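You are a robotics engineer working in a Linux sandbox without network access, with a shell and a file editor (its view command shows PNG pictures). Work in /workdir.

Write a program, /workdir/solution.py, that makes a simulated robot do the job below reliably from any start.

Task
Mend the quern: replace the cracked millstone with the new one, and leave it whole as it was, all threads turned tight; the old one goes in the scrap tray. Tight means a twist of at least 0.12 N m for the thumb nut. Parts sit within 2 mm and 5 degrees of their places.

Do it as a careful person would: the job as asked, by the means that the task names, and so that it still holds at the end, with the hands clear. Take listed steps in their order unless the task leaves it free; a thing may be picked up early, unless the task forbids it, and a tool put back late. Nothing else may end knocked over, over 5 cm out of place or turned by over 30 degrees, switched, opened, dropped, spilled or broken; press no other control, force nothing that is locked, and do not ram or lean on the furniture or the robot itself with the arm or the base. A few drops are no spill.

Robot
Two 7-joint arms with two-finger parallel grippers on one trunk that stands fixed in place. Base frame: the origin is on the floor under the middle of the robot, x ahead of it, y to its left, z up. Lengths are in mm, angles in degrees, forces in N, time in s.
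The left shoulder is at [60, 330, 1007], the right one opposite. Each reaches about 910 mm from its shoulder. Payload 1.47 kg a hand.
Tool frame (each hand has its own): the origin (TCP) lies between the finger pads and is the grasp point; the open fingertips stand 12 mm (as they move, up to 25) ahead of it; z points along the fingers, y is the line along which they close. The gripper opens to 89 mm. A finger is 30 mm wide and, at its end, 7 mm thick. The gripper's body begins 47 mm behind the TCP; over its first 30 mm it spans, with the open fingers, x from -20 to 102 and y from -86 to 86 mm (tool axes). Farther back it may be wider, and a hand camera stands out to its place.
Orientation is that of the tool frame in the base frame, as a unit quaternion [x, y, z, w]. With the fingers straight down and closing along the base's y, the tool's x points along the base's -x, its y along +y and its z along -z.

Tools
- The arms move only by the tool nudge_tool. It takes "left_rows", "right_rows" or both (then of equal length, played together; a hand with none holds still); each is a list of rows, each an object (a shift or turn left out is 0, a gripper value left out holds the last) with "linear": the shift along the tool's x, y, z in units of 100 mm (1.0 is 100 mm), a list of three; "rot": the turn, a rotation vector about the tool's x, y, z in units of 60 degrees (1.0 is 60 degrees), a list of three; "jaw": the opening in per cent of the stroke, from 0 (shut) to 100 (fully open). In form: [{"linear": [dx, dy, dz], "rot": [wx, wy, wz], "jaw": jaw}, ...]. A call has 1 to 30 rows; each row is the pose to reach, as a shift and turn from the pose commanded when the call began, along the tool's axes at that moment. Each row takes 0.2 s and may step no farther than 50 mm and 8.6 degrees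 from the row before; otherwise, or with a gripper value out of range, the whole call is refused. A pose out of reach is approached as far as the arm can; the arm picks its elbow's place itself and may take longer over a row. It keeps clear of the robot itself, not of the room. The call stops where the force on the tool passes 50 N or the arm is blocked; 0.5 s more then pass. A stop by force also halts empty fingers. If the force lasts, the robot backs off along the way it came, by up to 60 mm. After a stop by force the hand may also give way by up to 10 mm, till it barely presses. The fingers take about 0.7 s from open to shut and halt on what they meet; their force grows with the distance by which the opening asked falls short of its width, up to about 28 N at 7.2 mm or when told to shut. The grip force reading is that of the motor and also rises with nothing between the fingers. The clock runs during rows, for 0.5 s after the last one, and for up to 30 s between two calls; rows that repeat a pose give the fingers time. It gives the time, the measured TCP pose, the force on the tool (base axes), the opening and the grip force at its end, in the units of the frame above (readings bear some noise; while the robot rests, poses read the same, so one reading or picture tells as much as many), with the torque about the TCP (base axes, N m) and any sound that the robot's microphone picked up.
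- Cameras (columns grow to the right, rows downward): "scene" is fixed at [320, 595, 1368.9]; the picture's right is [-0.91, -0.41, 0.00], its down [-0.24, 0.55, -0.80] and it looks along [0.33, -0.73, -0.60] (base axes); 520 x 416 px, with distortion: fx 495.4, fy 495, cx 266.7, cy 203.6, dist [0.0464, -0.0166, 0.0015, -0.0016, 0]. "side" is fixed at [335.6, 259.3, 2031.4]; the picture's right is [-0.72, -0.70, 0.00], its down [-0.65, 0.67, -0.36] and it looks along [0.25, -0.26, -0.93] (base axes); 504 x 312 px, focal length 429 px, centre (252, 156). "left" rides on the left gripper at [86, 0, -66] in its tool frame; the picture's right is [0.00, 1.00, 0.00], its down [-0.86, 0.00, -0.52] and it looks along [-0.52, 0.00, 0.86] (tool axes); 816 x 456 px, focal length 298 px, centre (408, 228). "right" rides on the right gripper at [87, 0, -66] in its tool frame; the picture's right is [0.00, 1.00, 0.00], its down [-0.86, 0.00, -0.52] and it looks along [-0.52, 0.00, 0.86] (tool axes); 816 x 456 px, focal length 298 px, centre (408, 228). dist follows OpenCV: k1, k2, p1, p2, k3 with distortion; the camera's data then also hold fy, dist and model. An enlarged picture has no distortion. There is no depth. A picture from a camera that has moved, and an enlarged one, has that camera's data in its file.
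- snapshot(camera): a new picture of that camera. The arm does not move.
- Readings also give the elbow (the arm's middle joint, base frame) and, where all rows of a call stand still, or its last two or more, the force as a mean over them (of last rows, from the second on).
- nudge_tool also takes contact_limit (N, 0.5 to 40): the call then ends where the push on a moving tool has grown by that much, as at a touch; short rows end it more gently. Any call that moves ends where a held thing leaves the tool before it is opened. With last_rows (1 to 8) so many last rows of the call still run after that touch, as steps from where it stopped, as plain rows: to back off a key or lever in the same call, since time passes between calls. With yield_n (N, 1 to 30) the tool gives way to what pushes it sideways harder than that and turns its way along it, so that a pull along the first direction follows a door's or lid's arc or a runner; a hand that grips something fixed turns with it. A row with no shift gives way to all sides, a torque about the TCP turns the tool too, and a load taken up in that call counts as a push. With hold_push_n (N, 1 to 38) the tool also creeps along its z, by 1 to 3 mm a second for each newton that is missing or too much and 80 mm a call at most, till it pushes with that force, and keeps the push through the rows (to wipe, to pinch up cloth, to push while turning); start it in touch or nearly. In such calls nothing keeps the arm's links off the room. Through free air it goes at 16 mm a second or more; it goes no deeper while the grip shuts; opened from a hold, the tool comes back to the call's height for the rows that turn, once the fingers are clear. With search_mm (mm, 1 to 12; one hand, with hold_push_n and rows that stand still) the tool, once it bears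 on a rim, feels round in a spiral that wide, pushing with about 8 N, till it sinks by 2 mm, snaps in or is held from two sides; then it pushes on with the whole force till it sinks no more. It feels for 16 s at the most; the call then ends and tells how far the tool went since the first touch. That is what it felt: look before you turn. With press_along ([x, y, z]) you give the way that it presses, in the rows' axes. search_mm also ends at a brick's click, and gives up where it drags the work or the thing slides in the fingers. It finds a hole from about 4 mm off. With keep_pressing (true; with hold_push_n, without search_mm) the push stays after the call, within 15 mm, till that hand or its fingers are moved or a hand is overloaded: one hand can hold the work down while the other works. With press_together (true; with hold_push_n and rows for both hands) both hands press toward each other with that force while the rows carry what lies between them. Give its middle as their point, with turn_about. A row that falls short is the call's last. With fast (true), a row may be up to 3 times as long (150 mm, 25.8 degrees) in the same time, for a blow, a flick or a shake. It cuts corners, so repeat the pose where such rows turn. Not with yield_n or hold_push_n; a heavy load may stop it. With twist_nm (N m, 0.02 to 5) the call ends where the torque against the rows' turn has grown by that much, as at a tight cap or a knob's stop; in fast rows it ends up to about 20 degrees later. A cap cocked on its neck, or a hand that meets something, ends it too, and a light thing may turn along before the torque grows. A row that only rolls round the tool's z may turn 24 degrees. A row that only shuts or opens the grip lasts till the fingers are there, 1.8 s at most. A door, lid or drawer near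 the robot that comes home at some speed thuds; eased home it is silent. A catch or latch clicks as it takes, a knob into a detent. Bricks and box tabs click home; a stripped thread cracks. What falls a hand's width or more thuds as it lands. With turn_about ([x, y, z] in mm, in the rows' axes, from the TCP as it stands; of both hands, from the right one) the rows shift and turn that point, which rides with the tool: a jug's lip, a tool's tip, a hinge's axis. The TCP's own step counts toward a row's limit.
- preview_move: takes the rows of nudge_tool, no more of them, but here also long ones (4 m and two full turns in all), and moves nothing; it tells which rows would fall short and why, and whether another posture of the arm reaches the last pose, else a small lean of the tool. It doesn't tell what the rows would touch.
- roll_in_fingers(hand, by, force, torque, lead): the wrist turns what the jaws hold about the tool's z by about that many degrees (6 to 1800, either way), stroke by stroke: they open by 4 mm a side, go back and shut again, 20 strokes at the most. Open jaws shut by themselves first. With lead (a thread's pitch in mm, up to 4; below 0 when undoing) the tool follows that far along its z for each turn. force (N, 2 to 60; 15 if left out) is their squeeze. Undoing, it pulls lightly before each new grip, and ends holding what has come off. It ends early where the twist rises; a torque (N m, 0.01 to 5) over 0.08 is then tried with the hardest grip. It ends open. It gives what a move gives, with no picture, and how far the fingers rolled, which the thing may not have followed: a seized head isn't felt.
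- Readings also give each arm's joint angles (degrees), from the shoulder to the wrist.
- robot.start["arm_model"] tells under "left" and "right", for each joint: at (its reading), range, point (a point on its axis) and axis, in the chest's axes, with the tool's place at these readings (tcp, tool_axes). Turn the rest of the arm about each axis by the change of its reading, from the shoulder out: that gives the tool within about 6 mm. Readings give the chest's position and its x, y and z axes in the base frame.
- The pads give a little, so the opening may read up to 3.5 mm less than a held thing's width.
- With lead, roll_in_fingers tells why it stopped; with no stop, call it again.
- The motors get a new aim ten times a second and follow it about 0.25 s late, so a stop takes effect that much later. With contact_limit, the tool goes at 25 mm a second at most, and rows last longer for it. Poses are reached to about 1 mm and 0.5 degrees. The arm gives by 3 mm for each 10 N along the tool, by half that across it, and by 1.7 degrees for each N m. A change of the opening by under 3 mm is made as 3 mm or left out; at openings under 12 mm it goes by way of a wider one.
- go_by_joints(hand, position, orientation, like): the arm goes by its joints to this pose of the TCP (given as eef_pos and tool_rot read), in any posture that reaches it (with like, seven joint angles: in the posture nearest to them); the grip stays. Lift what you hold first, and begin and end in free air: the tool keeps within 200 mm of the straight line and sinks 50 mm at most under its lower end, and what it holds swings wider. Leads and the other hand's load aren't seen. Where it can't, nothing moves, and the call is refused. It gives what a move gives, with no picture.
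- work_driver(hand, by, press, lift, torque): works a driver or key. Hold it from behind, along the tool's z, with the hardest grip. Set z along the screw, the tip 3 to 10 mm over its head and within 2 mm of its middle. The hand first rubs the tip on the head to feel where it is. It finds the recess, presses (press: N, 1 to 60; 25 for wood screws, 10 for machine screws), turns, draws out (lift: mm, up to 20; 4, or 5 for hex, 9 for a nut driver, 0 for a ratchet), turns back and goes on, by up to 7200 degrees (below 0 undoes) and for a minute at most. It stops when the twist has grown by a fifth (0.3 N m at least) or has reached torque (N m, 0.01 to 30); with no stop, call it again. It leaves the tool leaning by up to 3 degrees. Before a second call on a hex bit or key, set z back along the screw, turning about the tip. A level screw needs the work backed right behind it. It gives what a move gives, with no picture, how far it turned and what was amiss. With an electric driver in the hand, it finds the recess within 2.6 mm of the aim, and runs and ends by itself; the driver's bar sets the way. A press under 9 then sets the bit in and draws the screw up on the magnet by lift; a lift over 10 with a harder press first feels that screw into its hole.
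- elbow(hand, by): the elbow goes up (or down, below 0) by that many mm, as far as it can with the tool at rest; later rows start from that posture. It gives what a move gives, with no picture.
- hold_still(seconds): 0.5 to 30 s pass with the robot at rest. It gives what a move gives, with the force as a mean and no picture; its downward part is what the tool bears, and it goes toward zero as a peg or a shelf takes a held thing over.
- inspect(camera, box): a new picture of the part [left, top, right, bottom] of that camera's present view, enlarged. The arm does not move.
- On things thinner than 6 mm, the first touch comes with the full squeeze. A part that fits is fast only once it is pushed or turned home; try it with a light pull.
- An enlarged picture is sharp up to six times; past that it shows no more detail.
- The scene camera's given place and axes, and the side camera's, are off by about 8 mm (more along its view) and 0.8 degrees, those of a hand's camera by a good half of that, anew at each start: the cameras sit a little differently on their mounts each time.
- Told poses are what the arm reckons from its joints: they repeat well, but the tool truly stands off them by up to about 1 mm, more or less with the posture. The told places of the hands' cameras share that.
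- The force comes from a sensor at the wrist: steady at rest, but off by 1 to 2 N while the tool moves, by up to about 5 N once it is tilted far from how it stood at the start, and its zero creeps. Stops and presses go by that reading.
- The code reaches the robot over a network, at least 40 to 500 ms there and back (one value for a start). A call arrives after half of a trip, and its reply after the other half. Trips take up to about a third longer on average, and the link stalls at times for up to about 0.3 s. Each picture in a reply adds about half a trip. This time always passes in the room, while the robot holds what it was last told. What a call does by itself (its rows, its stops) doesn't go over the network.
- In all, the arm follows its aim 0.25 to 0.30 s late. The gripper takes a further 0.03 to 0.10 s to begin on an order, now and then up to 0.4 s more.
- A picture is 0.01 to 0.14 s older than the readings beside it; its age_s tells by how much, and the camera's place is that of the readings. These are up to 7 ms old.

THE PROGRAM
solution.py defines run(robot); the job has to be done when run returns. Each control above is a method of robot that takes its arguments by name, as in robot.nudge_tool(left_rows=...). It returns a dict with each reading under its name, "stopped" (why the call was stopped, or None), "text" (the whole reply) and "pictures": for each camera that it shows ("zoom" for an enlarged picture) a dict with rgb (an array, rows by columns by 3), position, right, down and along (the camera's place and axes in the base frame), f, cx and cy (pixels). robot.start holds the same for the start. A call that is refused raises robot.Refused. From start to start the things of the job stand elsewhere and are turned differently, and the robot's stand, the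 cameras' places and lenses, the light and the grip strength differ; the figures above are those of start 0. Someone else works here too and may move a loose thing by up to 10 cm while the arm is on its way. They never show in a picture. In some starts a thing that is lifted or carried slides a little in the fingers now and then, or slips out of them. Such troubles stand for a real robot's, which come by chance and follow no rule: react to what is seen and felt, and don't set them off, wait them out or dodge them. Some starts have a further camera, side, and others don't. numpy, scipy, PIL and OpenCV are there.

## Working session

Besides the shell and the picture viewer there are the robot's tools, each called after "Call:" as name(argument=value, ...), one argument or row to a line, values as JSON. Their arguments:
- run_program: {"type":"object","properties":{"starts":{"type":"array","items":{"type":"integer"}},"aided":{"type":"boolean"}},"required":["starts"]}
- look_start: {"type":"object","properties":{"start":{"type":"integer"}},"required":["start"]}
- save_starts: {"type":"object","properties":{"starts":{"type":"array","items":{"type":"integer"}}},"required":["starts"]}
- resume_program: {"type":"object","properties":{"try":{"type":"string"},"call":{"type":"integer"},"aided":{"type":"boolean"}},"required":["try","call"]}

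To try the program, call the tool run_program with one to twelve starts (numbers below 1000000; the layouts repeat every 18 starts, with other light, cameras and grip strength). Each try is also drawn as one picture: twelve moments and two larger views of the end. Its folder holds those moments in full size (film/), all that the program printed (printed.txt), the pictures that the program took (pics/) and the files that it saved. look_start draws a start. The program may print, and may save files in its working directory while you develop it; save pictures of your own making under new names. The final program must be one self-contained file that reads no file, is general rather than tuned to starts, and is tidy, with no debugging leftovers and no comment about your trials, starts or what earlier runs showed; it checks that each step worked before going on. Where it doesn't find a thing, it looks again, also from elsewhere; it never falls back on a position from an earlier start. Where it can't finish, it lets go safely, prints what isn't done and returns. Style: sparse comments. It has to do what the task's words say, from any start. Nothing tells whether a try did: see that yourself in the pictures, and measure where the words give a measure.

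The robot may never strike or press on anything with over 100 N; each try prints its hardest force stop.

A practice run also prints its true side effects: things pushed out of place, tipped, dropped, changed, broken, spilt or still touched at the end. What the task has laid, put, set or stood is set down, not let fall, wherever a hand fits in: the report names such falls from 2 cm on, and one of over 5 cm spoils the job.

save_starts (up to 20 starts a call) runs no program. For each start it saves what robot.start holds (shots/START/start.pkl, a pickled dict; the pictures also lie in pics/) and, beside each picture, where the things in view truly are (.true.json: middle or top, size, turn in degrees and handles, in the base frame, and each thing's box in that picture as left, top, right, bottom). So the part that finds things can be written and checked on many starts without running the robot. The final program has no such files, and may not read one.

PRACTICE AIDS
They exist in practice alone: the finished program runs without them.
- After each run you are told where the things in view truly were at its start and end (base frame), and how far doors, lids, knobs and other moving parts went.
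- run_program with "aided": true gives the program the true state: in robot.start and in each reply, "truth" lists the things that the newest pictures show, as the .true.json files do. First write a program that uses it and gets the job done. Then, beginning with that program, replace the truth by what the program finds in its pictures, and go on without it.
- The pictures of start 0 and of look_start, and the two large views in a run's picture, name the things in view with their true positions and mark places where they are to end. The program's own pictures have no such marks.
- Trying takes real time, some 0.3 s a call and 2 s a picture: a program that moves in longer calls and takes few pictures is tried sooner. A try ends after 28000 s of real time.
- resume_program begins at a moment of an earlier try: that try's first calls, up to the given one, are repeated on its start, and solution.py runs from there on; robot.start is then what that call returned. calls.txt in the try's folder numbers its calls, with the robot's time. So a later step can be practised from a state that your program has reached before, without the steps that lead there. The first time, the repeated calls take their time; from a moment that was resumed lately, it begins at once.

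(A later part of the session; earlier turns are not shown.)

```bash
cd /workdir; mkdir -p v; cat > montage.py <<'E'
import sys,cv2,numpy as np
def montage(ims,cols,out,labels=None):
    h=max(i.shape[0] for i in ims); w=max(i.shape[1] for i in ims)
    rows=(len(ims)+cols-1)//cols
    M=np.zeros((rows*h,cols*w,3),np.uint8)
    for k,i in enumerate(ims):
        r,c=divmod(k,cols); M[r*h:r*h+i.shape[0],c*w:c*w+i.shape[1]]=i
        if labels: cv2.putText(M,str(labels[k]),(c*w+4,r*h+16),0,0.5,(0,255,255),1)
    cv2.imwrite(out,M)
if __name__=='__main__':
    out,cols,scale=sys.argv[1],int(sys.argv[2]),float(sys.argv[3])
    fs=sys.argv[4:]
    ims=[cv2.resize(cv2.imread(f),None,fx=scale,fy=scale,interpolation=cv2.INTER_AREA if scale<1 else cv2.INTER_CUBIC) for f in fs]
    montage(ims,cols,out,[f.replace('/pics','')[-28:] for f in fs])
E
python3 montage.py v/a.png 3 1 $(for s in 0 1 2 3 4 5 6 7 8; do echo shots/$s/pics/000_scene.png; done)
python3 montage.py v/b.png 3 1 $(for s in 9 10 11 12 13 14 15 16 17; do echo shots/$s/pics/000_scene.png; done)
python3 montage.py v/c.png 3 0.75 $(for s in $(seq 0 17); do echo shots/$s/pics/000_right.png; done)
```

```text
(no output)
```

View /workdir/v/a.png

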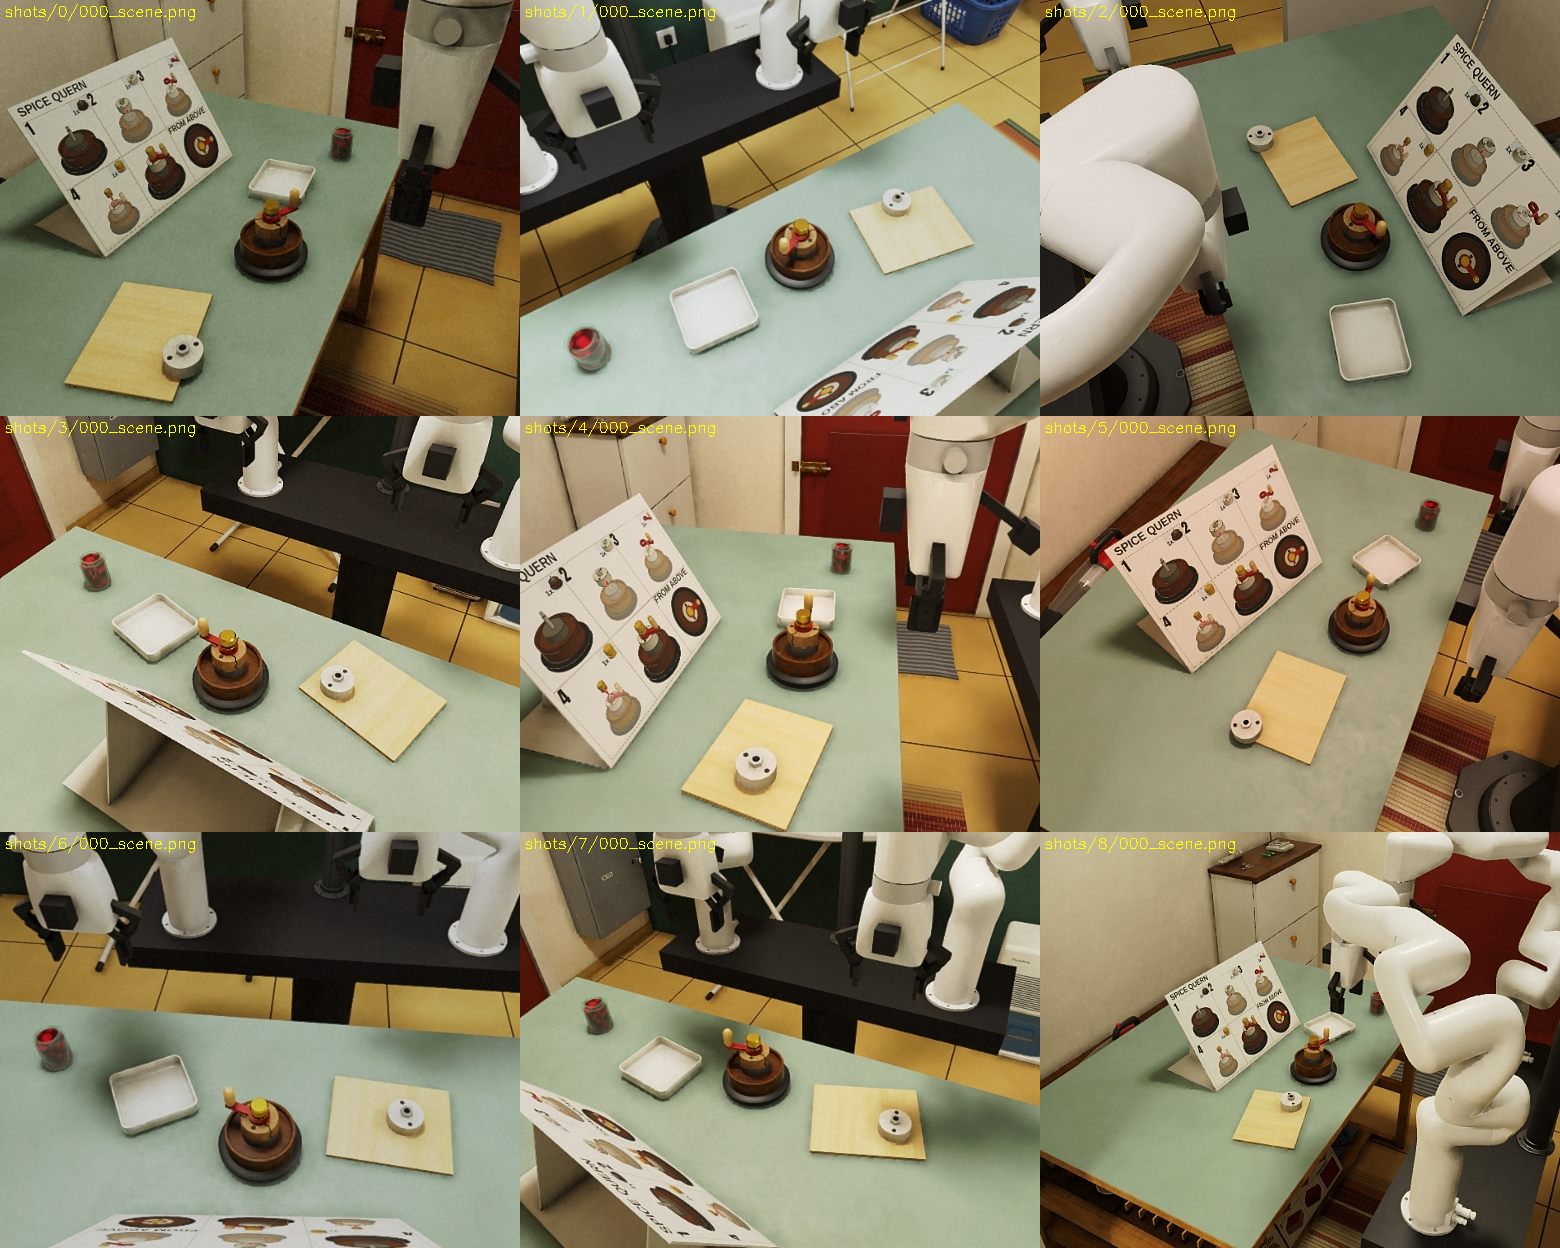

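View /workdir/v/c.png

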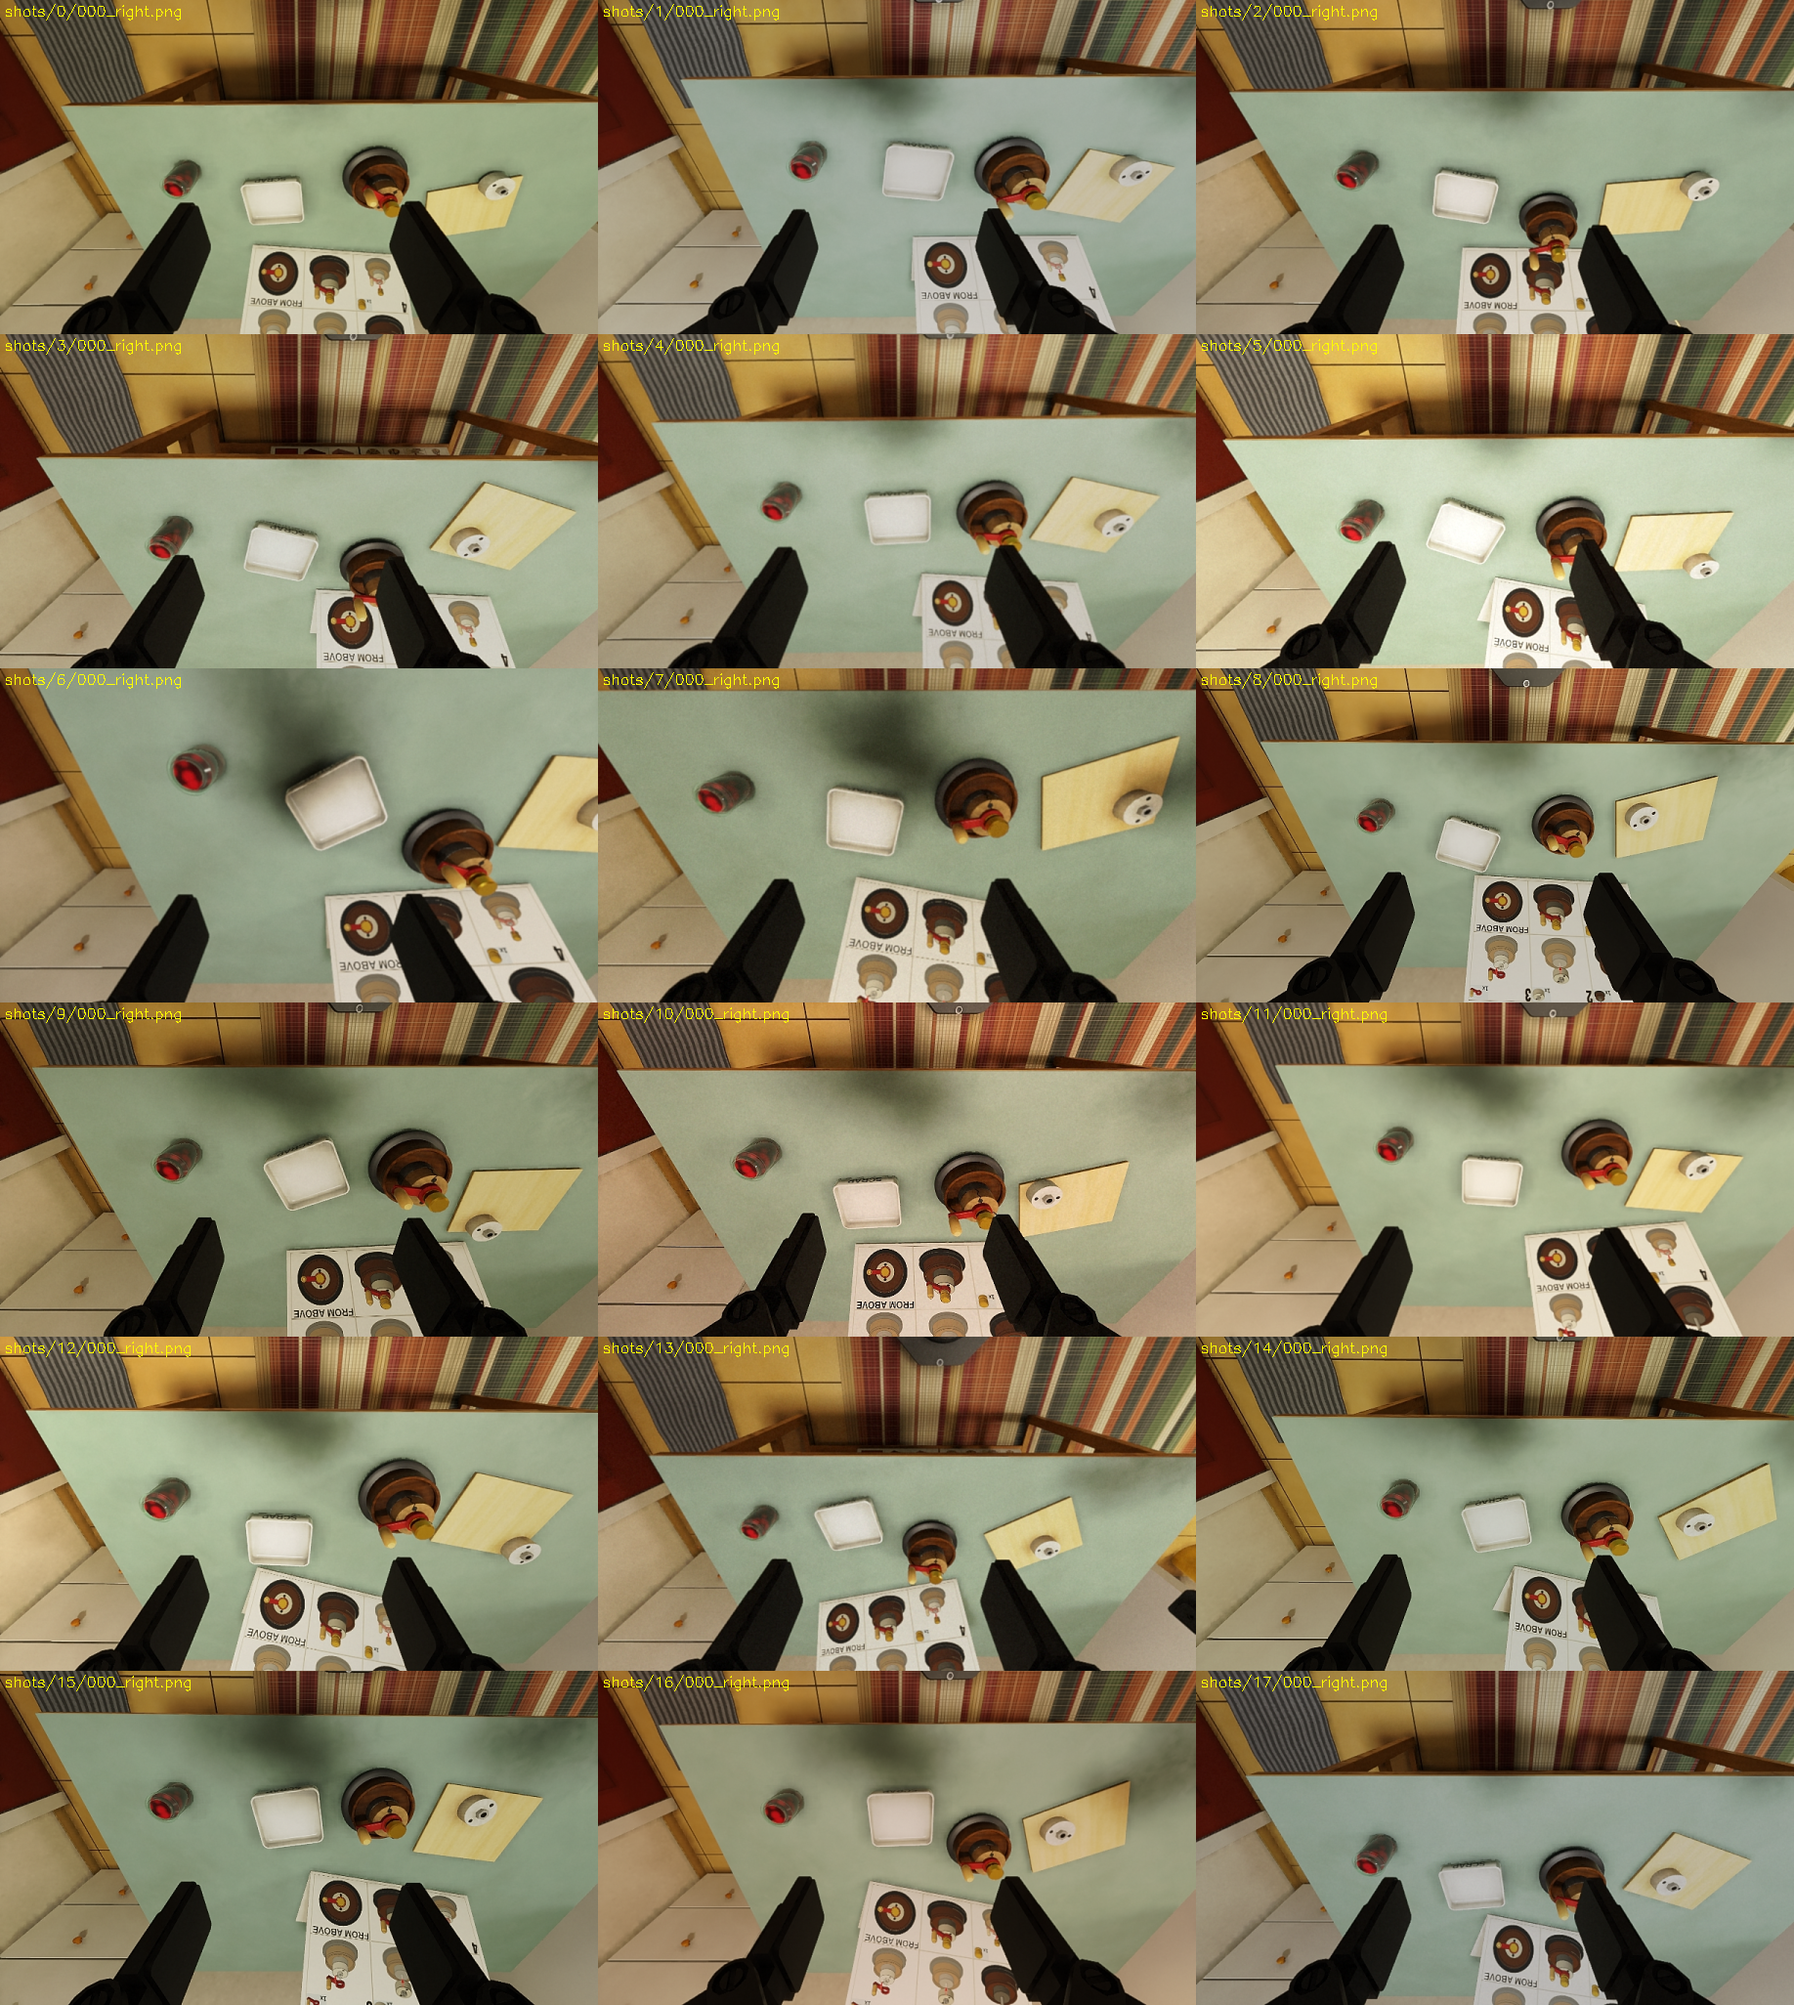

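```bash
cd /workdir; cat > lib0.py <<'E'
import numpy as np, cv2, json, pickle
from scipy.spatial.transform import Rotation as Rot
def down(yaw, pitch=0.0):
    return Rot.from_euler('z',yaw,degrees=True)*Rot.from_euler('y',pitch,degrees=True)*Rot.from_quat([0,1,0,0])
class Arm:
    def __init__(s,robot,side):
        s.r=robot; s.side=side; s.last=robot.start
        s.p=np.array(robot.start[side+'_eef_pos']); s.R=Rot.from_quat(robot.start[side+'_tool_rot'])
    def upd(s,o):
        s.last=o
        return o
    def sync(s):
        s.p=np.array(s.last[s.side+'_eef_pos']); s.R=Rot.from_quat(s.last[s.side+'_tool_rot'])
    def move(s,p=None,R=None,jaw=None,step=40,rstep=8,hold=0,**kw):
        p=s.p if p is None else np.array(p,float); R=s.R if R is None else R
        while True:
            d=s.R.inv().apply(p-s.p); w=(s.R.inv()*R).as_rotvec(degrees=True)
            n=max(1,int(np.ceil(max(np.linalg.norm(d)/step,np.linalg.norm(w)/rstep))))
            m=min(n,30-hold)
            rows=[{'linear':list(d*k/n/100),'rot':list(w*k/n/60)} for k in range(1,m+1)]
            if m==n: rows+= [dict(rows[-1]) for _ in range(hold)]
            if jaw is not None:
                for r in rows: r['jaw']=jaw
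            o=s.upd(s.r.nudge_tool(**{s.side+'_rows':rows},**kw))
            s.p=s.p+s.R.apply(d*m/n); s.R=s.R*Rot.from_rotvec(w*m/n,degrees=True)
            if o['stopped']:
                print('stopped',o['stopped']); s.sync(); return o
            if m==n: return o
def save(name,pic):
    cv2.imwrite(name+'.png',pic['rgb'][:,:,::-1])
    json.dump({k:(np.asarray(v).tolist()) for k,v in pic.items() if k!='rgb'},open(name+'.json','w'))
def project(pic,P):
    d=np.asarray(P,float)-pic['position']
    z=d@np.array(pic['along'])
    return np.stack([pic['cx']+pic['f']*(d@np.array(pic['right']))/z,pic['cy']+pic['f']*(d@np.array(pic['down']))/z],-1)
def truth(o,name):
    for t in o['truth']:
        if t['name']==name: return t
E
cat > body.py <<'E'
def run(robot):
    R=Arm(robot,'right'); L=Arm(robot,'left')
    print(robot.start['truth'])
    q=np.array(truth(robot.start,'thumb nut')['centre']); n=np.array(truth(robot.start,'new millstone')['centre'])
    o=robot.inspect(camera='scene',box=[0,30,250,270]); print(o['text']); print({k:(v if k!='rgb' else v.shape) for k,v in o['pictures']['zoom'].items()})
    o=L.move([n[0],n[1],n[2]+70],down(0)); print(o['text'], list(o['pictures']))
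    o=robot.snapshot(camera='left'); p=o['pictures']['left']; u,v=project(p,n)
    robot.inspect(camera='left',box=[u-90,v-90,u+90,v+90])
    L.move([400,250,1050])
    o=R.move([q[0],q[1],q[2]+60],down(0)); print(o['text'])
    o=robot.snapshot(camera='right'); p=o['pictures']['right']; u,v=project(p,q-[0,0,20])
    o=robot.inspect(camera='right',box=[u-120,v-100,u+120,v+100]);print(o['text']); print({k:(v if k!='rgb' else v.shape) for k,v in o['pictures']['zoom'].items()})
    o=R.move([q[0]-70,q[1],q[2]+30],down(0,-35)); print(o['text'])
    o=robot.snapshot(camera='right'); p=o['pictures']['right']; u,v=project(p,q-[0,0,20])
    o=robot.inspect(camera='right',box=[u-90,v-70,u+90,v+70])
    o=R.move([q[0]-0,q[1],q[2]+120],down(0,-35)); print(o['text'])
    o=robot.snapshot(camera='right')
    for b in ([250,0,560,230],[250,200,560,430]):
        robot.inspect(camera='right',box=b)
E
cat lib0.py body.py > solution.py
```

```text
(no output)
```

Call:
run_program(
  starts=[0],
  aided=true,
)

```text
start 0: the program ran to its end; ended at 13 s after 15 calls; force stops 0; side effects: none; picture: runs/002_start0/film.png
truly, at the start (base frame, mm): spice quern middle [602.0, -42.0, 794.0], turned -123.0 degrees; new millstone middle [625.0, 224.0, 764.0], turned -32.0 degrees; quern crank middle [590.0, -60.0, 851.0], turned -123.0 degrees; thumb nut middle [602.0, -42.0, 851.0], turned -123.0 degrees; cracked millstone middle [602.0, -42.0, 822.0], turned -123.0 degrees; quern scrap top [669.0, -261.0, 744.0], turned -86.0 degrees; scrap tray middle [669.0, -261.0, 753.0], turned -86.0 degrees; cherry jar middle [590.0, -440.0, 777.0], turned -103.0 degrees
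truly, at the end (base frame, mm): spice quern middle [602.0, -42.0, 794.0], turned -123.0 degrees; new millstone middle [625.0, 224.0, 764.0], turned -32.0 degrees; quern crank middle [590.0, -60.0, 851.0], turned -123.0 degrees; thumb nut middle [602.0, -42.0, 851.0], turned -123.0 degrees; cracked millstone middle [602.0, -42.0, 822.0], turned -123.0 degrees; quern scrap top [669.0, -261.0, 744.0], turned -86.0 degrees; scrap tray middle [669.0, -261.0, 753.0], turned -86.0 degrees; quern parts board middle [707.0, 206.0, 744.0], turned -77.0 degrees; quern leaflet middle [949.0, -132.0, 873.0], turned -97.0 degrees; cherry jar middle [590.0, -440.0, 777.0], turned -103.0 degrees
, 0.0, 0.0]
left_force: [-0.1, 0.0, 0.2]
left_moment: [-0.01, -0.02, 0.0]
left_gripper_width: 88.7
left_grasp_force: 0.1
left_joint angles: [27.3, -25.9, -11.3, 127.7, -5.0, 77.9, -161.8]
left_elbow: [-7.9, 376.8, 1293.1]
right_eef_pos: [602.2, -42.4, 910.6]
right_tool_rot: [0.001, 1.0, -0.001, -0.001]
right_force: [0.2, -0.1, -0.5]
right_moment: [0.02, 0.03, -0.01]
right_gripper_width: 88.7
right_grasp_force: 0.0
right_joint angles: [63.9, 41.6, -51.4, 82.7, 33.0, 71.6, -170.7]
right_elbow: [192.9, -151.1, 1204.0]
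right joints allow a turn about the tool's z of: [360.0, -10.0]
chest position: [0.2, 0.1, 1006.9]
chest axes: [[1.0, 0.0001, 0.0], [-0.0001, 1.0, 0.0], [0.0, 0.0, 1.0]]
2.28 times; it has an f, cx and cy of its own
{'position': array([516. , -41.5, 976.2]), 'right': array([1.2e-03, 1.0e+00, 7.0e-04]), 'down': array([ 0.8551, -0.0015,  0.5185]), 'along': array([ 0.5185,  0.    , -0.8551]), 'f': 680.2, 'cx': 410.3, 'cy': 235.5, 'age_s': 0.092, 'rgb': (456, 816, 3)}
time_s: 10.1
left_eef_pos: [399.9, 249.7, 1049.8]
left_tool_rot: [0.0, 1.0, 0.0, -0.001]
left_force: [0.0, 0.3, 0.5]
left_moment: [-0.05, 0.01, 0.0]
left_gripper_width: 88.7
left_grasp_force: 0.1
left_joint angles: [27.3, -25.8, -11.3, 127.6, -5.0, 77.9, -161.8]
left_elbow: [-7.9, 376.8, 1293.1]
right_eef_pos: [531.8, -42.8, 881.6]
right_tool_rot: [0.0, 0.954, 0.002, 0.301]
right_force: [-1.3, 0.1, -0.5]
right_moment: [-0.02, -0.19, 0.0]
right_gripper_width: 88.7
right_grasp_force: 0.1
right_joint angles: [104.4, 27.9, -68.3, 133.2, 13.5, 9.2, -148.0]
right_elbow: [69.0, -168.0, 1257.0]
right joints allow a turn about the tool's z of: [360.0, -70.0]
chest position: [0.1, 0.1, 1006.9]
chest axes: [[1.0, 0.0, 0.0], [0.0, 1.0, 0.0], [0.0, 0.0, 1.0]]
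time_s: 11.9
left_eef_pos: [399.8, 249.8, 1049.8]
left_tool_rot: [0.0, 1.0, 0.0, 0.0]
left_force: [0.0, 0.2, 0.3]
left_moment: [-0.04, 0.0, 0.0]
left_gripper_width: 88.7
left_grasp_force: 0.1
left_joint angles: [27.3, -25.9, -11.3, 127.7, -5.1, 77.9, -161.8]
left_elbow: [-7.9, 376.8, 1293.1]
right_eef_pos: [602.3, -41.6, 971.6]
right_tool_rot: [0.0, 0.954, 0.001, 0.299]
right_force: [-0.6, -0.1, -0.2]
right_moment: [0.02, -0.11, 0.0]
right_gripper_width: 88.7
right_grasp_force: 0.1
right_joint angles: [95.3, 26.0, -68.6, 116.0, 12.1, 24.2, -154.5]
right_elbow: [95.3, -180.0, 1262.2]
right joints allow a turn about the tool's z of: [360.0, -40.0]
chest position: [0.1, 0.1, 1006.9]
chest axes: [[1.0, 0.0, 0.0], [0.0, 1.0, 0.0], [0.0, 0.0, 1.0]]
```

```bash
cd /workdir; ls runs/002_start0 runs/002_start0/*/; cat runs/002_start0/calls.txt | cut -c1-200; head -c 4000 runs/002_start0/printed.txt
```

```text
runs/002_start0:
calls.txt
film
film.png
pics
printed.txt
solution.py

runs/002_start0/film/:
00_0s.png
01_0s.png
02_6s.png
03_6s.png
04_6s.png
05_6s.png
06_12s.png
07_12s.png
08_12s.png
09_12s.png
10_13s.png
11_13s.png

runs/002_start0/pics/:
000_left.json
000_left.png
000_right.json
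000_right.png
000_scene.json
000_scene.png
000_side.json
000_side.png
001_zoom.json
001_zoom.png
003_left.json
003_left.png
004_zoom.json
004_zoom.png
008_right.json
008_right.png
009_zoom.json
009_zoom.png
011_right.json
011_right.png
012_zoom.json
012_zoom.png
015_right.json
015_right.png
016_zoom.json
016_zoom.png
017_zoom.json
017_zoom.png
1 0.1 s inspect
2 3.0 s nudge_tool
3 3.2 s snapshot
4 3.4 s inspect
5 5.7 s nudge_tool
6 8.1 s nudge_tool
7 8.2 s snapshot
8 8.4 s inspect
9 10.1 s nudge_tool
10 10.4 s snapshot
11 10.6 s inspect
12 11.9 s nudge_tool
13 12.0 s snapshot
14 12.2 s inspect
15 12.3 s inspect
[{'name': 'spice quern', 'centre': [602.0, -42.0, 794.0], 'size': [136.0, 136.0, 109.0], 'yaw': -123.0, 'tilt': 0, 'foot_top_z': [740.0, 849.0]}, {'name': 'new millstone', 'centre': [625.0, 224.0, 764.0], 'size': [58.0, 58.0, 32.0], 'yaw': -32.0, 'tilt': 0, 'foot_top_z': [748.0, 780.0]}, {'name': 'quern crank', 'centre': [590.0, -60.0, 851.0], 'size': [72.0, 34.0, 43.0], 'yaw': -123.0, 'tilt': 1, 'foot_top_z': [829.0, 873.0]}, {'name': 'thumb nut', 'centre': [602.0, -42.0, 851.0], 'size': [28.0, 28.0, 24.0], 'yaw': -123.0, 'tilt': 0, 'foot_top_z': [839.0, 863.0]}, {'name': 'cracked millstone', 'centre': [602.0, -42.0, 822.0], 'size': [58.0, 58.0, 32.0], 'yaw': -123.0, 'tilt': 0, 'foot_top_z': [806.0, 838.0]}, {'name': 'quern scrap', 'top': [669.0, -261.0, 744.0], 'size': [124.0, 114.0], 'yaw': -86.0}, {'name': 'scrap tray', 'centre': [669.0, -261.0, 753.0], 'size': [130.0, 120.0, 26.0], 'yaw': -86.0, 'tilt': 0, 'foot_top_z': [740.0, 766.0]}, {'name': 'cherry jar', 'centre': [590.0, -440.0, 777.0], 'size': [56.0, 56.0, 74.0], 'yaw': -103.0, 'tilt': 0, 'foot_top_z': [740.0, 814.0]}]
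1.74 times; it has an f, cx and cy of its own
{'position': array([ 320. ,  595. , 1368.9]), 'right': array([-0.9133, -0.4073,  0.    ]), 'down': array([-0.2435,  0.546 , -0.8016]), 'along': array([ 0.3265, -0.7321, -0.5979]), 'f': 863.6, 'cx': 458.4, 'cy': 301.5, 'age_s': 0.076, 'rgb': (417, 520, 3)}
time_s: 3.0
left_eef_pos: [625.1, 224.8, 833.4]
left_tool_rot: [0.0, 1.0, 0.001, -0.001]
left_force: [0.1, 0.2, 0.3]
left_moment: [-0.02, 0.02, 0.0]
left_gripper_width: 88.7
left_grasp_force: 0.1
left_joint angles: [23.4, 29.4, -14.8, 100.9, 9.2, 51.0, -175.4]
left_elbow: [238.1, 267.9, 1237.0]
right_eef_pos: [416.0, -202.8, 1078.4]
right_tool_rot: [0.0, 1.0, 0.0, 0.0]
right_force: [0.0, 0.4, -0.1]
right_moment: [-0.05, 0.0, -0.01]
right_gripper_width: 88.7
right_grasp_force: 0.1
right_joint angles: [80.2, -31.4, -45.6, 117.2, -22.0, 86.2, -139.3]
right_elbow: [76.0, -456.0, 1276.0]
left joints allow a turn about the tool's z of: [0.0, -360.0]
chest position: [0.1, 0.2, 1006.9]
chest axes: [[1.0, 0.0, 0.0], [0.0, 1.0, -0.0001], [0.0, 0.0001, 1.0]] []
time_s: 8.1
left_eef_pos: [399.9, 249.8, 1049.8]
left_tool_rot: [0.0, 1.0, 0.0, 0.0]
left_force: [-0.1, 0.0, 0.2]
left_moment: [-0.01, -0.02, 0.0]
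left_gripper_width: 88.7
left_grasp_force: 0.1
left_joint angles: [27.3, -25.9, -11.3, 127.7, -5.0, 77.9, -161.8]
left_elbow: [-7.9, 376.8, 1293.1]
right_eef_pos: [602.2, -42.4, 910.6]
right_tool_rot: [0.001, 1.0, -0.001, -0.001]
right_force: [0.2, -0.1, -0.5]
right_moment: [0.02, 0.03, -0.01]
right_gripper_width: 88.7
right_grasp_force: 0.0
right_joint angles: [63.9, 41.6, -51.4, 82.7, 33.0, 71.6, -170.7]
right_elbow: [192.9, -151.1, 1204.0]
right joints allow a turn about the tool's z of: [360.0, -10.0]
chest position: [0.2, 0.1, 1006.9]
chest axes: [[1.0, 0.0001, 0.0], [-0.0001, 1.0, 0.0], [0.0, 0.0, 1.0]]
2.28 times; it has an f, cx and cy of its own
{'position': array([516. , -41.5, 976.2]), 'right': array([1.2e-03, 1.0e+00, 7.0e-04]), 'down': array([ 0.8551, -0.0015,  0.5185]), 'along': array([ 0.5185,  0.    , -0.8551]), 'f': 680.2, 'cx': 410.3, 'cy': 235.5, 'age_s': 0.092, 'rgb': (456, 816, 3)}
time_s: 10.1
left_eef_pos: [399.9, 249.7, 1049.8]
left_tool_rot: [0.0, 1.0, 0.0, -0.001]
left_force: [0.0, 0.3, 0.5]
left_moment: [-0.05, 0.01, 0.0]
left_gripper_width: 88.7
left_grasp_force: 0.1
left_joint angles: [27.3, -25.8, -11.3, 127.6, -5.0, 77.9, -161.8]
left_elbow: [-7.9, 376.8, 1293.1]
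right_eef_pos: [531.8, -42.8, 881.6]
right_tool_rot: [0.0, 0.954, 0.002, 0.301]
right_force: [-1.3, 0.1, -0.5]
right_moment: [-0.02, -0.19, 0.0]
right_gripper_width: 88.7
right_grasp_force: 0.1
right_joint angles: [104.4, 27.9, -68.3, 133.2, 13.5, 9.2, -148.0]
right_elbow: [69.0, -168.0, 1257.0]
right joints allow a turn about the tool's z of: [360.0, -70.0]
chest position: [0.1, 0.1, 1006.9]
chest axes: [[1.0, 0.0, 0.0], [0.0, 1.0, 0.0], [0.0, 0.0, 1.0]]
time_s: 11.9
left_e
```

```bash
cd /workdir; p=runs/002_start0/pics; python3 montage.py v/a.png 2 1 $p/003_left.png $p/004_zoom.png $p/008_right.png $p/009_zoom.png $p/011_right.png $p/012_zoom.png;  python3 montage.py v/b.png 2 1 $p/001_zoom.png $p/015_right.png $p/016_zoom.png $p/017_zoom.png
```

```text
(no output)
```

View /workdir/v/a.png

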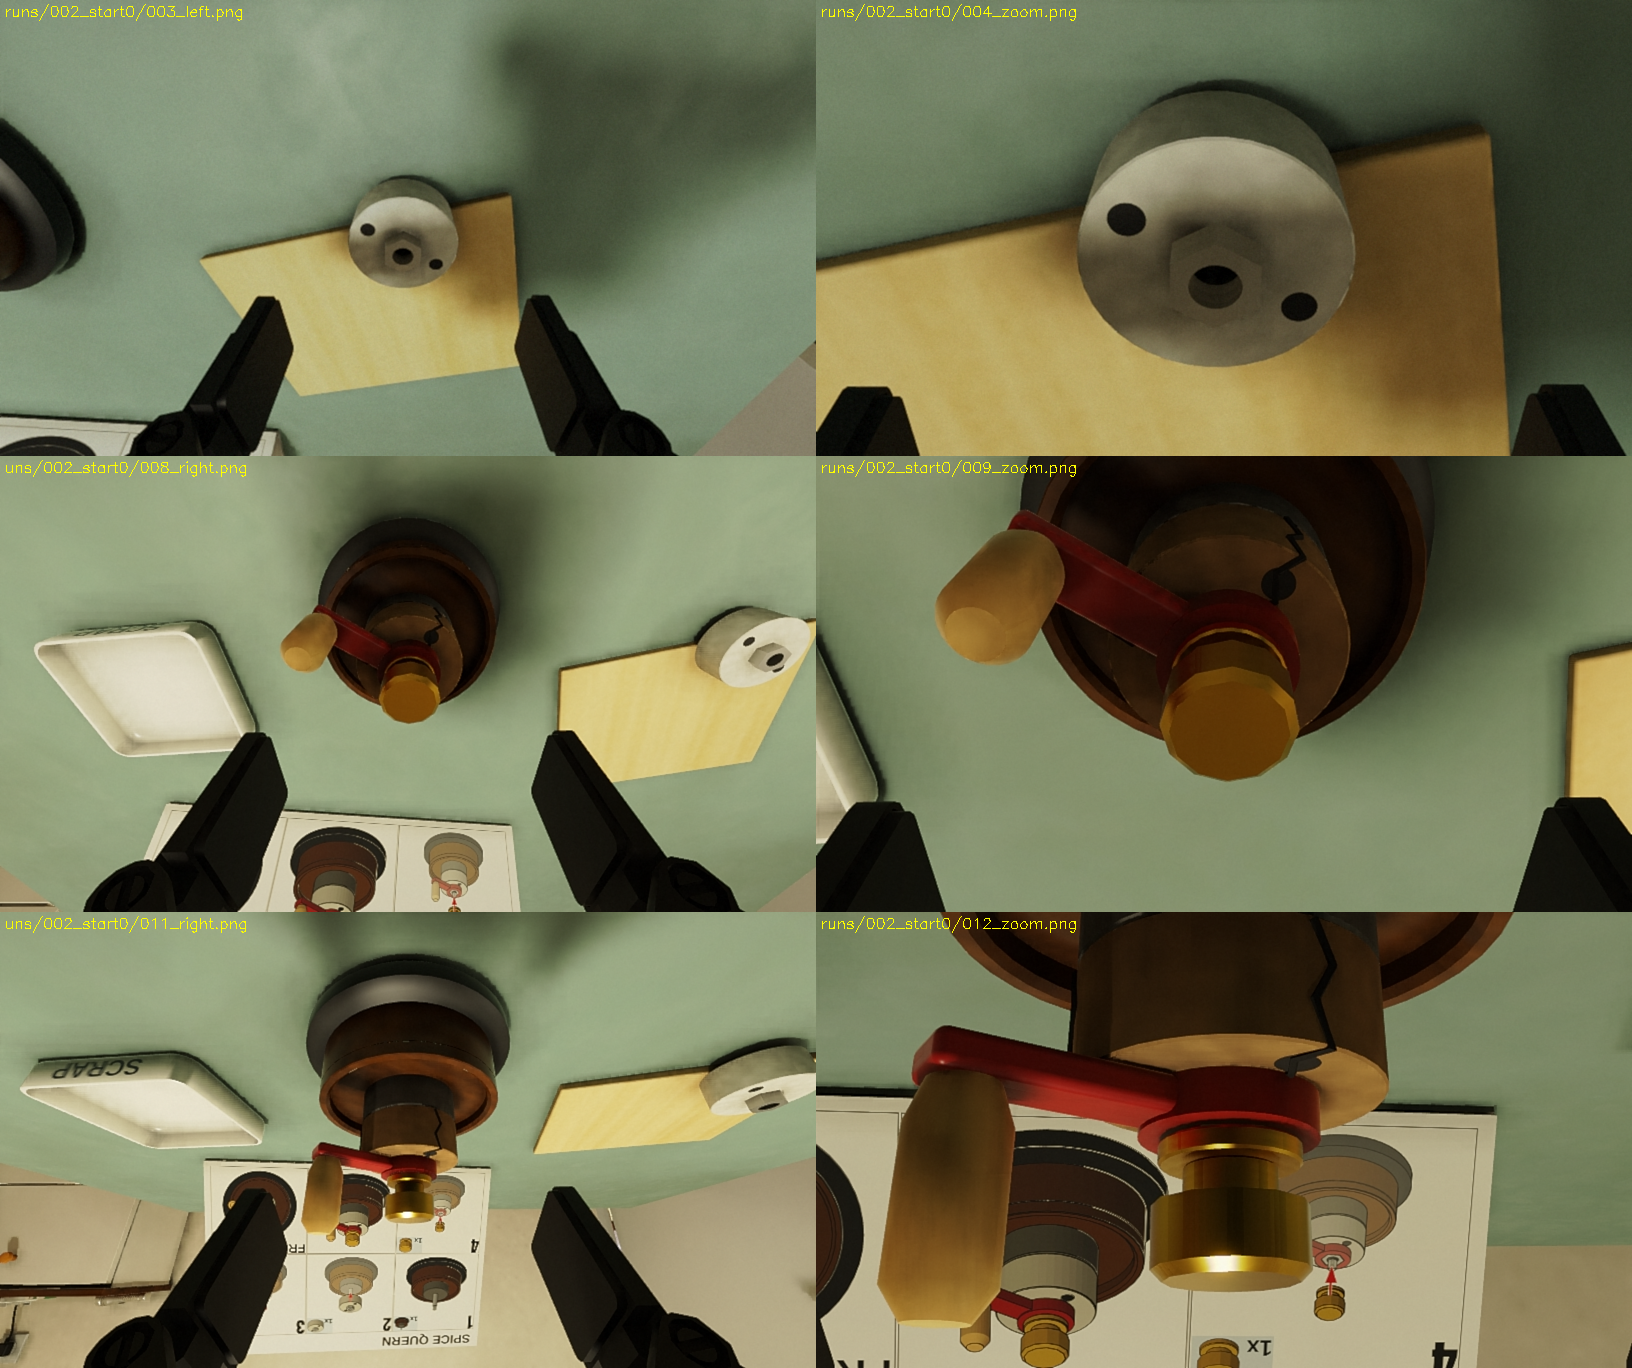

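View /workdir/v/b.png

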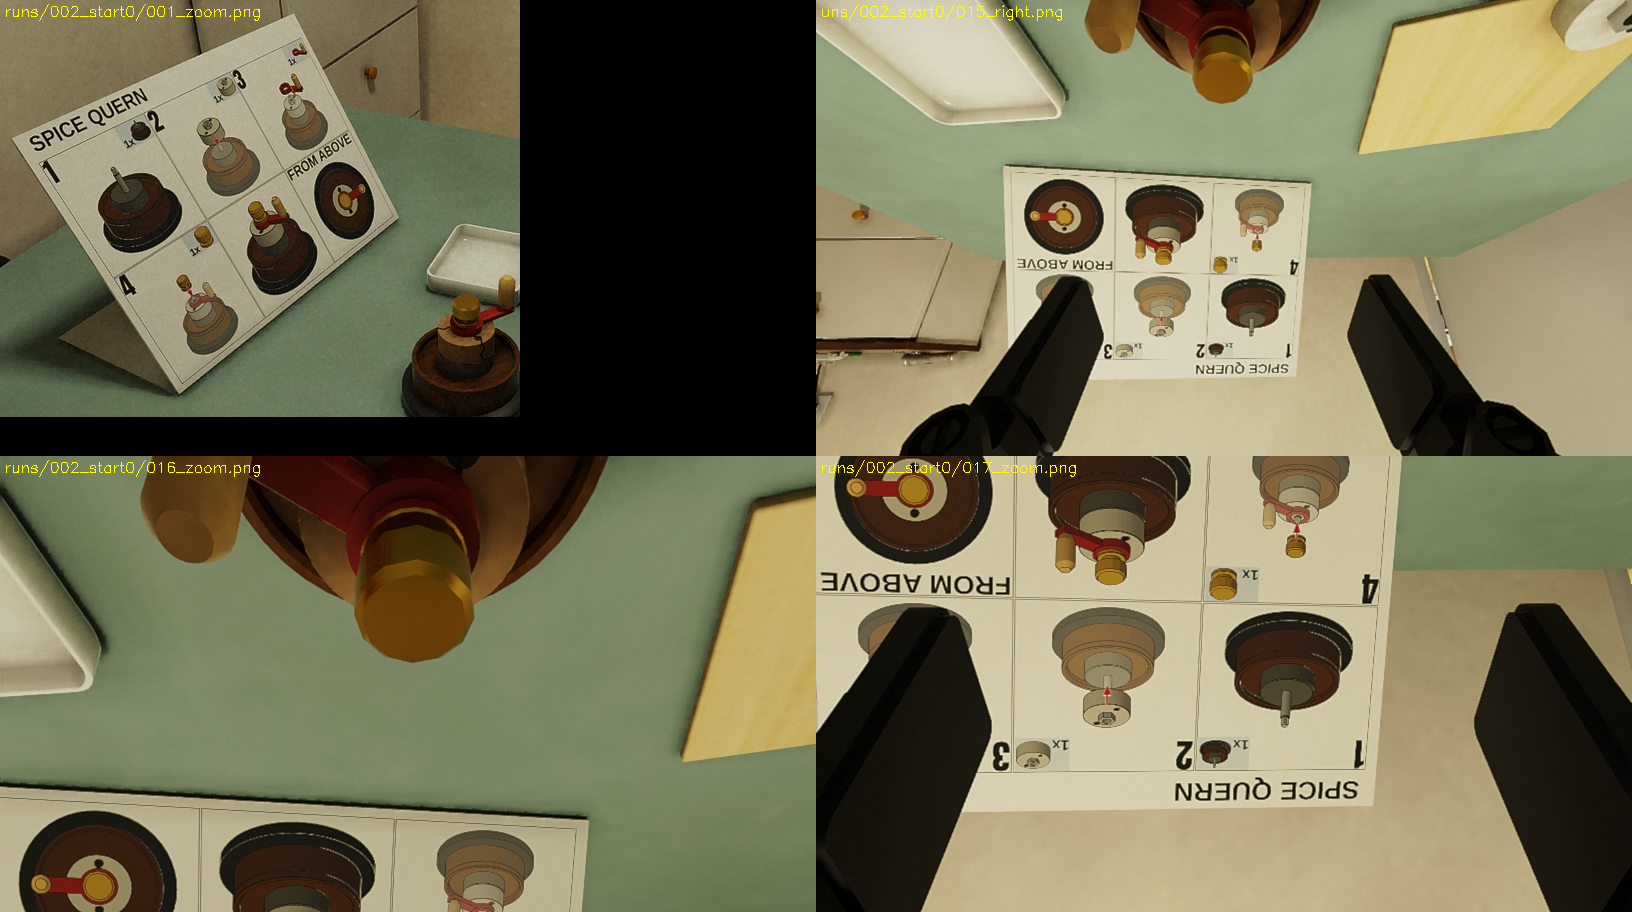

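```bash
cd /workdir; cat >> lib0.py <<'E'
def brief(o,side='right'):
    t=[l for l in o['text'].split('\n') if not l.startswith(('left','right','chest','time_s')) ]
    print('  t',o['time_s'],o[side+'_eef_pos'],'yaw',round(yaw_of(o,side),1),'F',o[side+'_force'],'M',o[side+'_moment'],'w',o[side+'_gripper_width'],'gf',o[side+'_grasp_force'],'stop',o['stopped'],t,[k for k in o if k not in KNOWN and not k.startswith(('left','right','chest'))])
KNOWN=('text','stopped','time_s','pictures','truth')
def yaw_of(o,side):
    x=Rot.from_quat(o[side+'_tool_rot']).apply([-1,0,0]); return np.degrees(np.arctan2(x[1],x[0]))
def zoom(robot,arm,P,half,names=()):
    o=arm.last; s=arm.side
    R=Rot.from_quat(o[s+'_tool_rot']); p=np.array(o[s+'_eef_pos'])
    cam=dict(position=p+R.apply([86,0,-66]),right=R.apply([0,1,0]),down=R.apply([-.855,0,-.518]),along=R.apply([-.518,0,.855]),f=arm.r.start['pictures'][s]['f'],cx=408,cy=228)
    u,v=project(cam,P); h=half*cam['f']/((P-cam['position'])@cam['along'])
    o=robot.inspect(camera=s,box=[max(0,u-h*1.79),max(0,v-h),min(816,u+h*1.79),min(456,v+h)])
    for n in names: print('   ',truth(o,n))
    return o
E
cat > body.py <<'E'
def run(robot):
    R=Arm(robot,'right'); L=Arm(robot,'left')
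    t=truth(robot.start,'thumb nut')
    q=np.array(t['centre']); yaw=t['yaw']
    L.move([400,300,1050])
    R.move([q[0],q[1],q[2]+90],down(-90),jaw=50)
    o=R.move([q[0],q[1],873],hold=1); brief(o)
    zoom(robot,R,q,35,['thumb nut'])
    o=R.move(jaw=0,hold=2); brief(o)
    zoom(robot,R,q,35,['thumb nut'])
    for k in range(8):
        o=R.upd(robot.roll_in_fingers(hand='right',by=-180,force=30,lead=-1.5)); brief(o); R.sync()
        zoom(robot,R,q,35,['thumb nut','spice quern','quern crank'])
        if o['right_gripper_width']<30: break
E
cat lib0.py body.py > solution.py
```

```text
(no output)
```

Call:
run_program(
  starts=[0],
  aided=true,
)

```text
start 0: the program ran to its end; ended at 171 s after 22 calls; force stops 0; side effects: none; picture: runs/003_start0/film.png
truly, at the start (base frame, mm): spice quern middle [602.0, -42.0, 794.0], turned -123.0 degrees; new millstone middle [625.0, 224.0, 764.0], turned -32.0 degrees; quern crank middle [590.0, -60.0, 851.0], turned -123.0 degrees; thumb nut middle [602.0, -42.0, 851.0], turned -123.0 degrees; cracked millstone middle [602.0, -42.0, 822.0], turned -123.0 degrees; quern scrap top [669.0, -261.0, 744.0], turned -86.0 degrees; scrap tray middle [669.0, -261.0, 753.0], turned -86.0 degrees; cherry jar middle [590.0, -440.0, 777.0], turned -103.0 degrees
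truly, at the end (base frame, mm): spice quern middle [602.0, -42.0, 794.0], turned -123.0 degrees; new millstone middle [625.0, 224.0, 764.0], turned -32.0 degrees; quern crank middle [590.0, -60.0, 851.0], turned -123.0 degrees; thumb nut middle [602.0, -42.0, 856.0], turned -122.0 degrees; cracked millstone middle [602.0, -42.0, 822.0], turned -123.0 degrees; quern scrap top [669.0, -261.0, 744.0], turned -86.0 degrees; scrap tray middle [669.0, -261.0, 753.0], turned -86.0 degrees; quern parts board middle [707.0, 206.0, 744.0], turned -77.0 degrees; quern leaflet middle [949.0, -132.0, 873.0], turned -97.0 degrees; cherry jar middle [590.0, -440.0, 777.0], turned -103.0 degrees
': -123.0, 'tilt': 1, 'foot_top_z': [829.0, 873.0]}
  t 112.2 [602.0, -42.2, 877.2] yaw -29.5 F [0.2, 0.4, -0.2] M [-0.05, 0.04, 0.01] w 42.0 gf 0.1 stop None ['fingers rolled: -180.0', 'strokes: 2'] ['fingers rolled', 'strokes']
    {'name': 'thumb nut', 'centre': [602.0, -42.0, 854.0], 'size': [28.0, 28.0, 24.0], 'yaw': 58.0, 'tilt': 0, 'foot_top_z': [842.0, 866.0]}
    {'name': 'spice quern', 'centre': [602.0, -42.0, 794.0], 'size': [136.0, 136.0, 109.0], 'yaw': -123.0, 'tilt': 0, 'foot_top_z': [740.0, 849.0]}
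    {'name': 'quern crank', 'centre': [590.0, -60.0, 851.0], 'size': [72.0, 34.0, 43.0], 'yaw': -123.0, 'tilt': 1, 'foot_top_z': [829.0, 873.0]}
  t 131.6 [602.3, -42.1, 877.6] yaw -29.5 F [0.3, -0.1, -0.2] M [0.02, 0.05, -0.01] w 42.0 gf 0.1 stop None ['fingers rolled: -180.0', 'strokes: 2'] ['fingers rolled', 'strokes']
    {'name': 'thumb nut', 'centre': [602.0, -42.0, 855.0], 'size': [28.0, 28.0, 24.0], 'yaw': -122.0, 'tilt': 0, 'foot_top_z': [843.0, 867.0]}
    {'name': 'spice quern', 'centre': [602.0, -42.0, 794.0], 'size': [136.0, 136.0, 109.0], 'yaw': -123.0, 'tilt': 0, 'foot_top_z': [740.0, 849.0]}
    {'name': 'quern crank', 'centre': [590.0, -60.0, 851.0], 'size': [72.0, 34.0, 43.0], 'yaw': -123.0, 'tilt': 1, 'foot_top_z': [829.0, 873.0]}
  t 151.3 [601.7, -41.8, 878.8] yaw -29.3 F [0.0, 0.0, 0.0] M [0.01, 0.01, 0.0] w 42.0 gf 0.0 stop None ['fingers rolled: -180.0', 'strokes: 2'] ['fingers rolled', 'strokes']
    {'name': 'thumb nut', 'centre': [602.0, -42.0, 855.0], 'size': [28.0, 28.0, 24.0], 'yaw': 58.0, 'tilt': 0, 'foot_top_z': [843.0, 867.0]}
    {'name': 'spice quern', 'centre': [602.0, -42.0, 794.0], 'size': [136.0, 136.0, 109.0], 'yaw': -123.0, 'tilt': 0, 'foot_top_z': [740.0, 849.0]}
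    {'name': 'quern crank', 'centre': [590.0, -60.0, 851.0], 'size': [72.0, 34.0, 43.0], 'yaw': -123.0, 'tilt': 1, 'foot_top_z': [829.0, 873.0]}
  t 170.6 [602.0, -41.8, 879.1] yaw -29.1 F [0.1, -0.1, 0.1] M [0.02, 0.02, 0.0] w 42.0 gf 0.0 stop None ['fingers rolled: -180.0', 'strokes: 2'] ['fingers rolled', 'strokes']
    {'name': 'thumb nut', 'centre': [602.0, -42.0, 856.0], 'size': [28.0, 28.0, 24.0], 'yaw': -122.0, 'tilt': 0, 'foot_top_z': [844.0, 868.0]}
    {'name': 'spice quern', 'centre': [602.0, -42.0, 794.0], 'size': [136.0, 136.0, 109.0], 'yaw': -123.0, 'tilt': 0, 'foot_top_z': [740.0, 849.0]}
    {'name': 'quern crank', 'centre': [590.0, -60.0, 851.0], 'size': [72.0, 34.0, 43.0], 'yaw': -123.0, 'tilt': 1, 'foot_top_z': [829.0, 873.0]}
```

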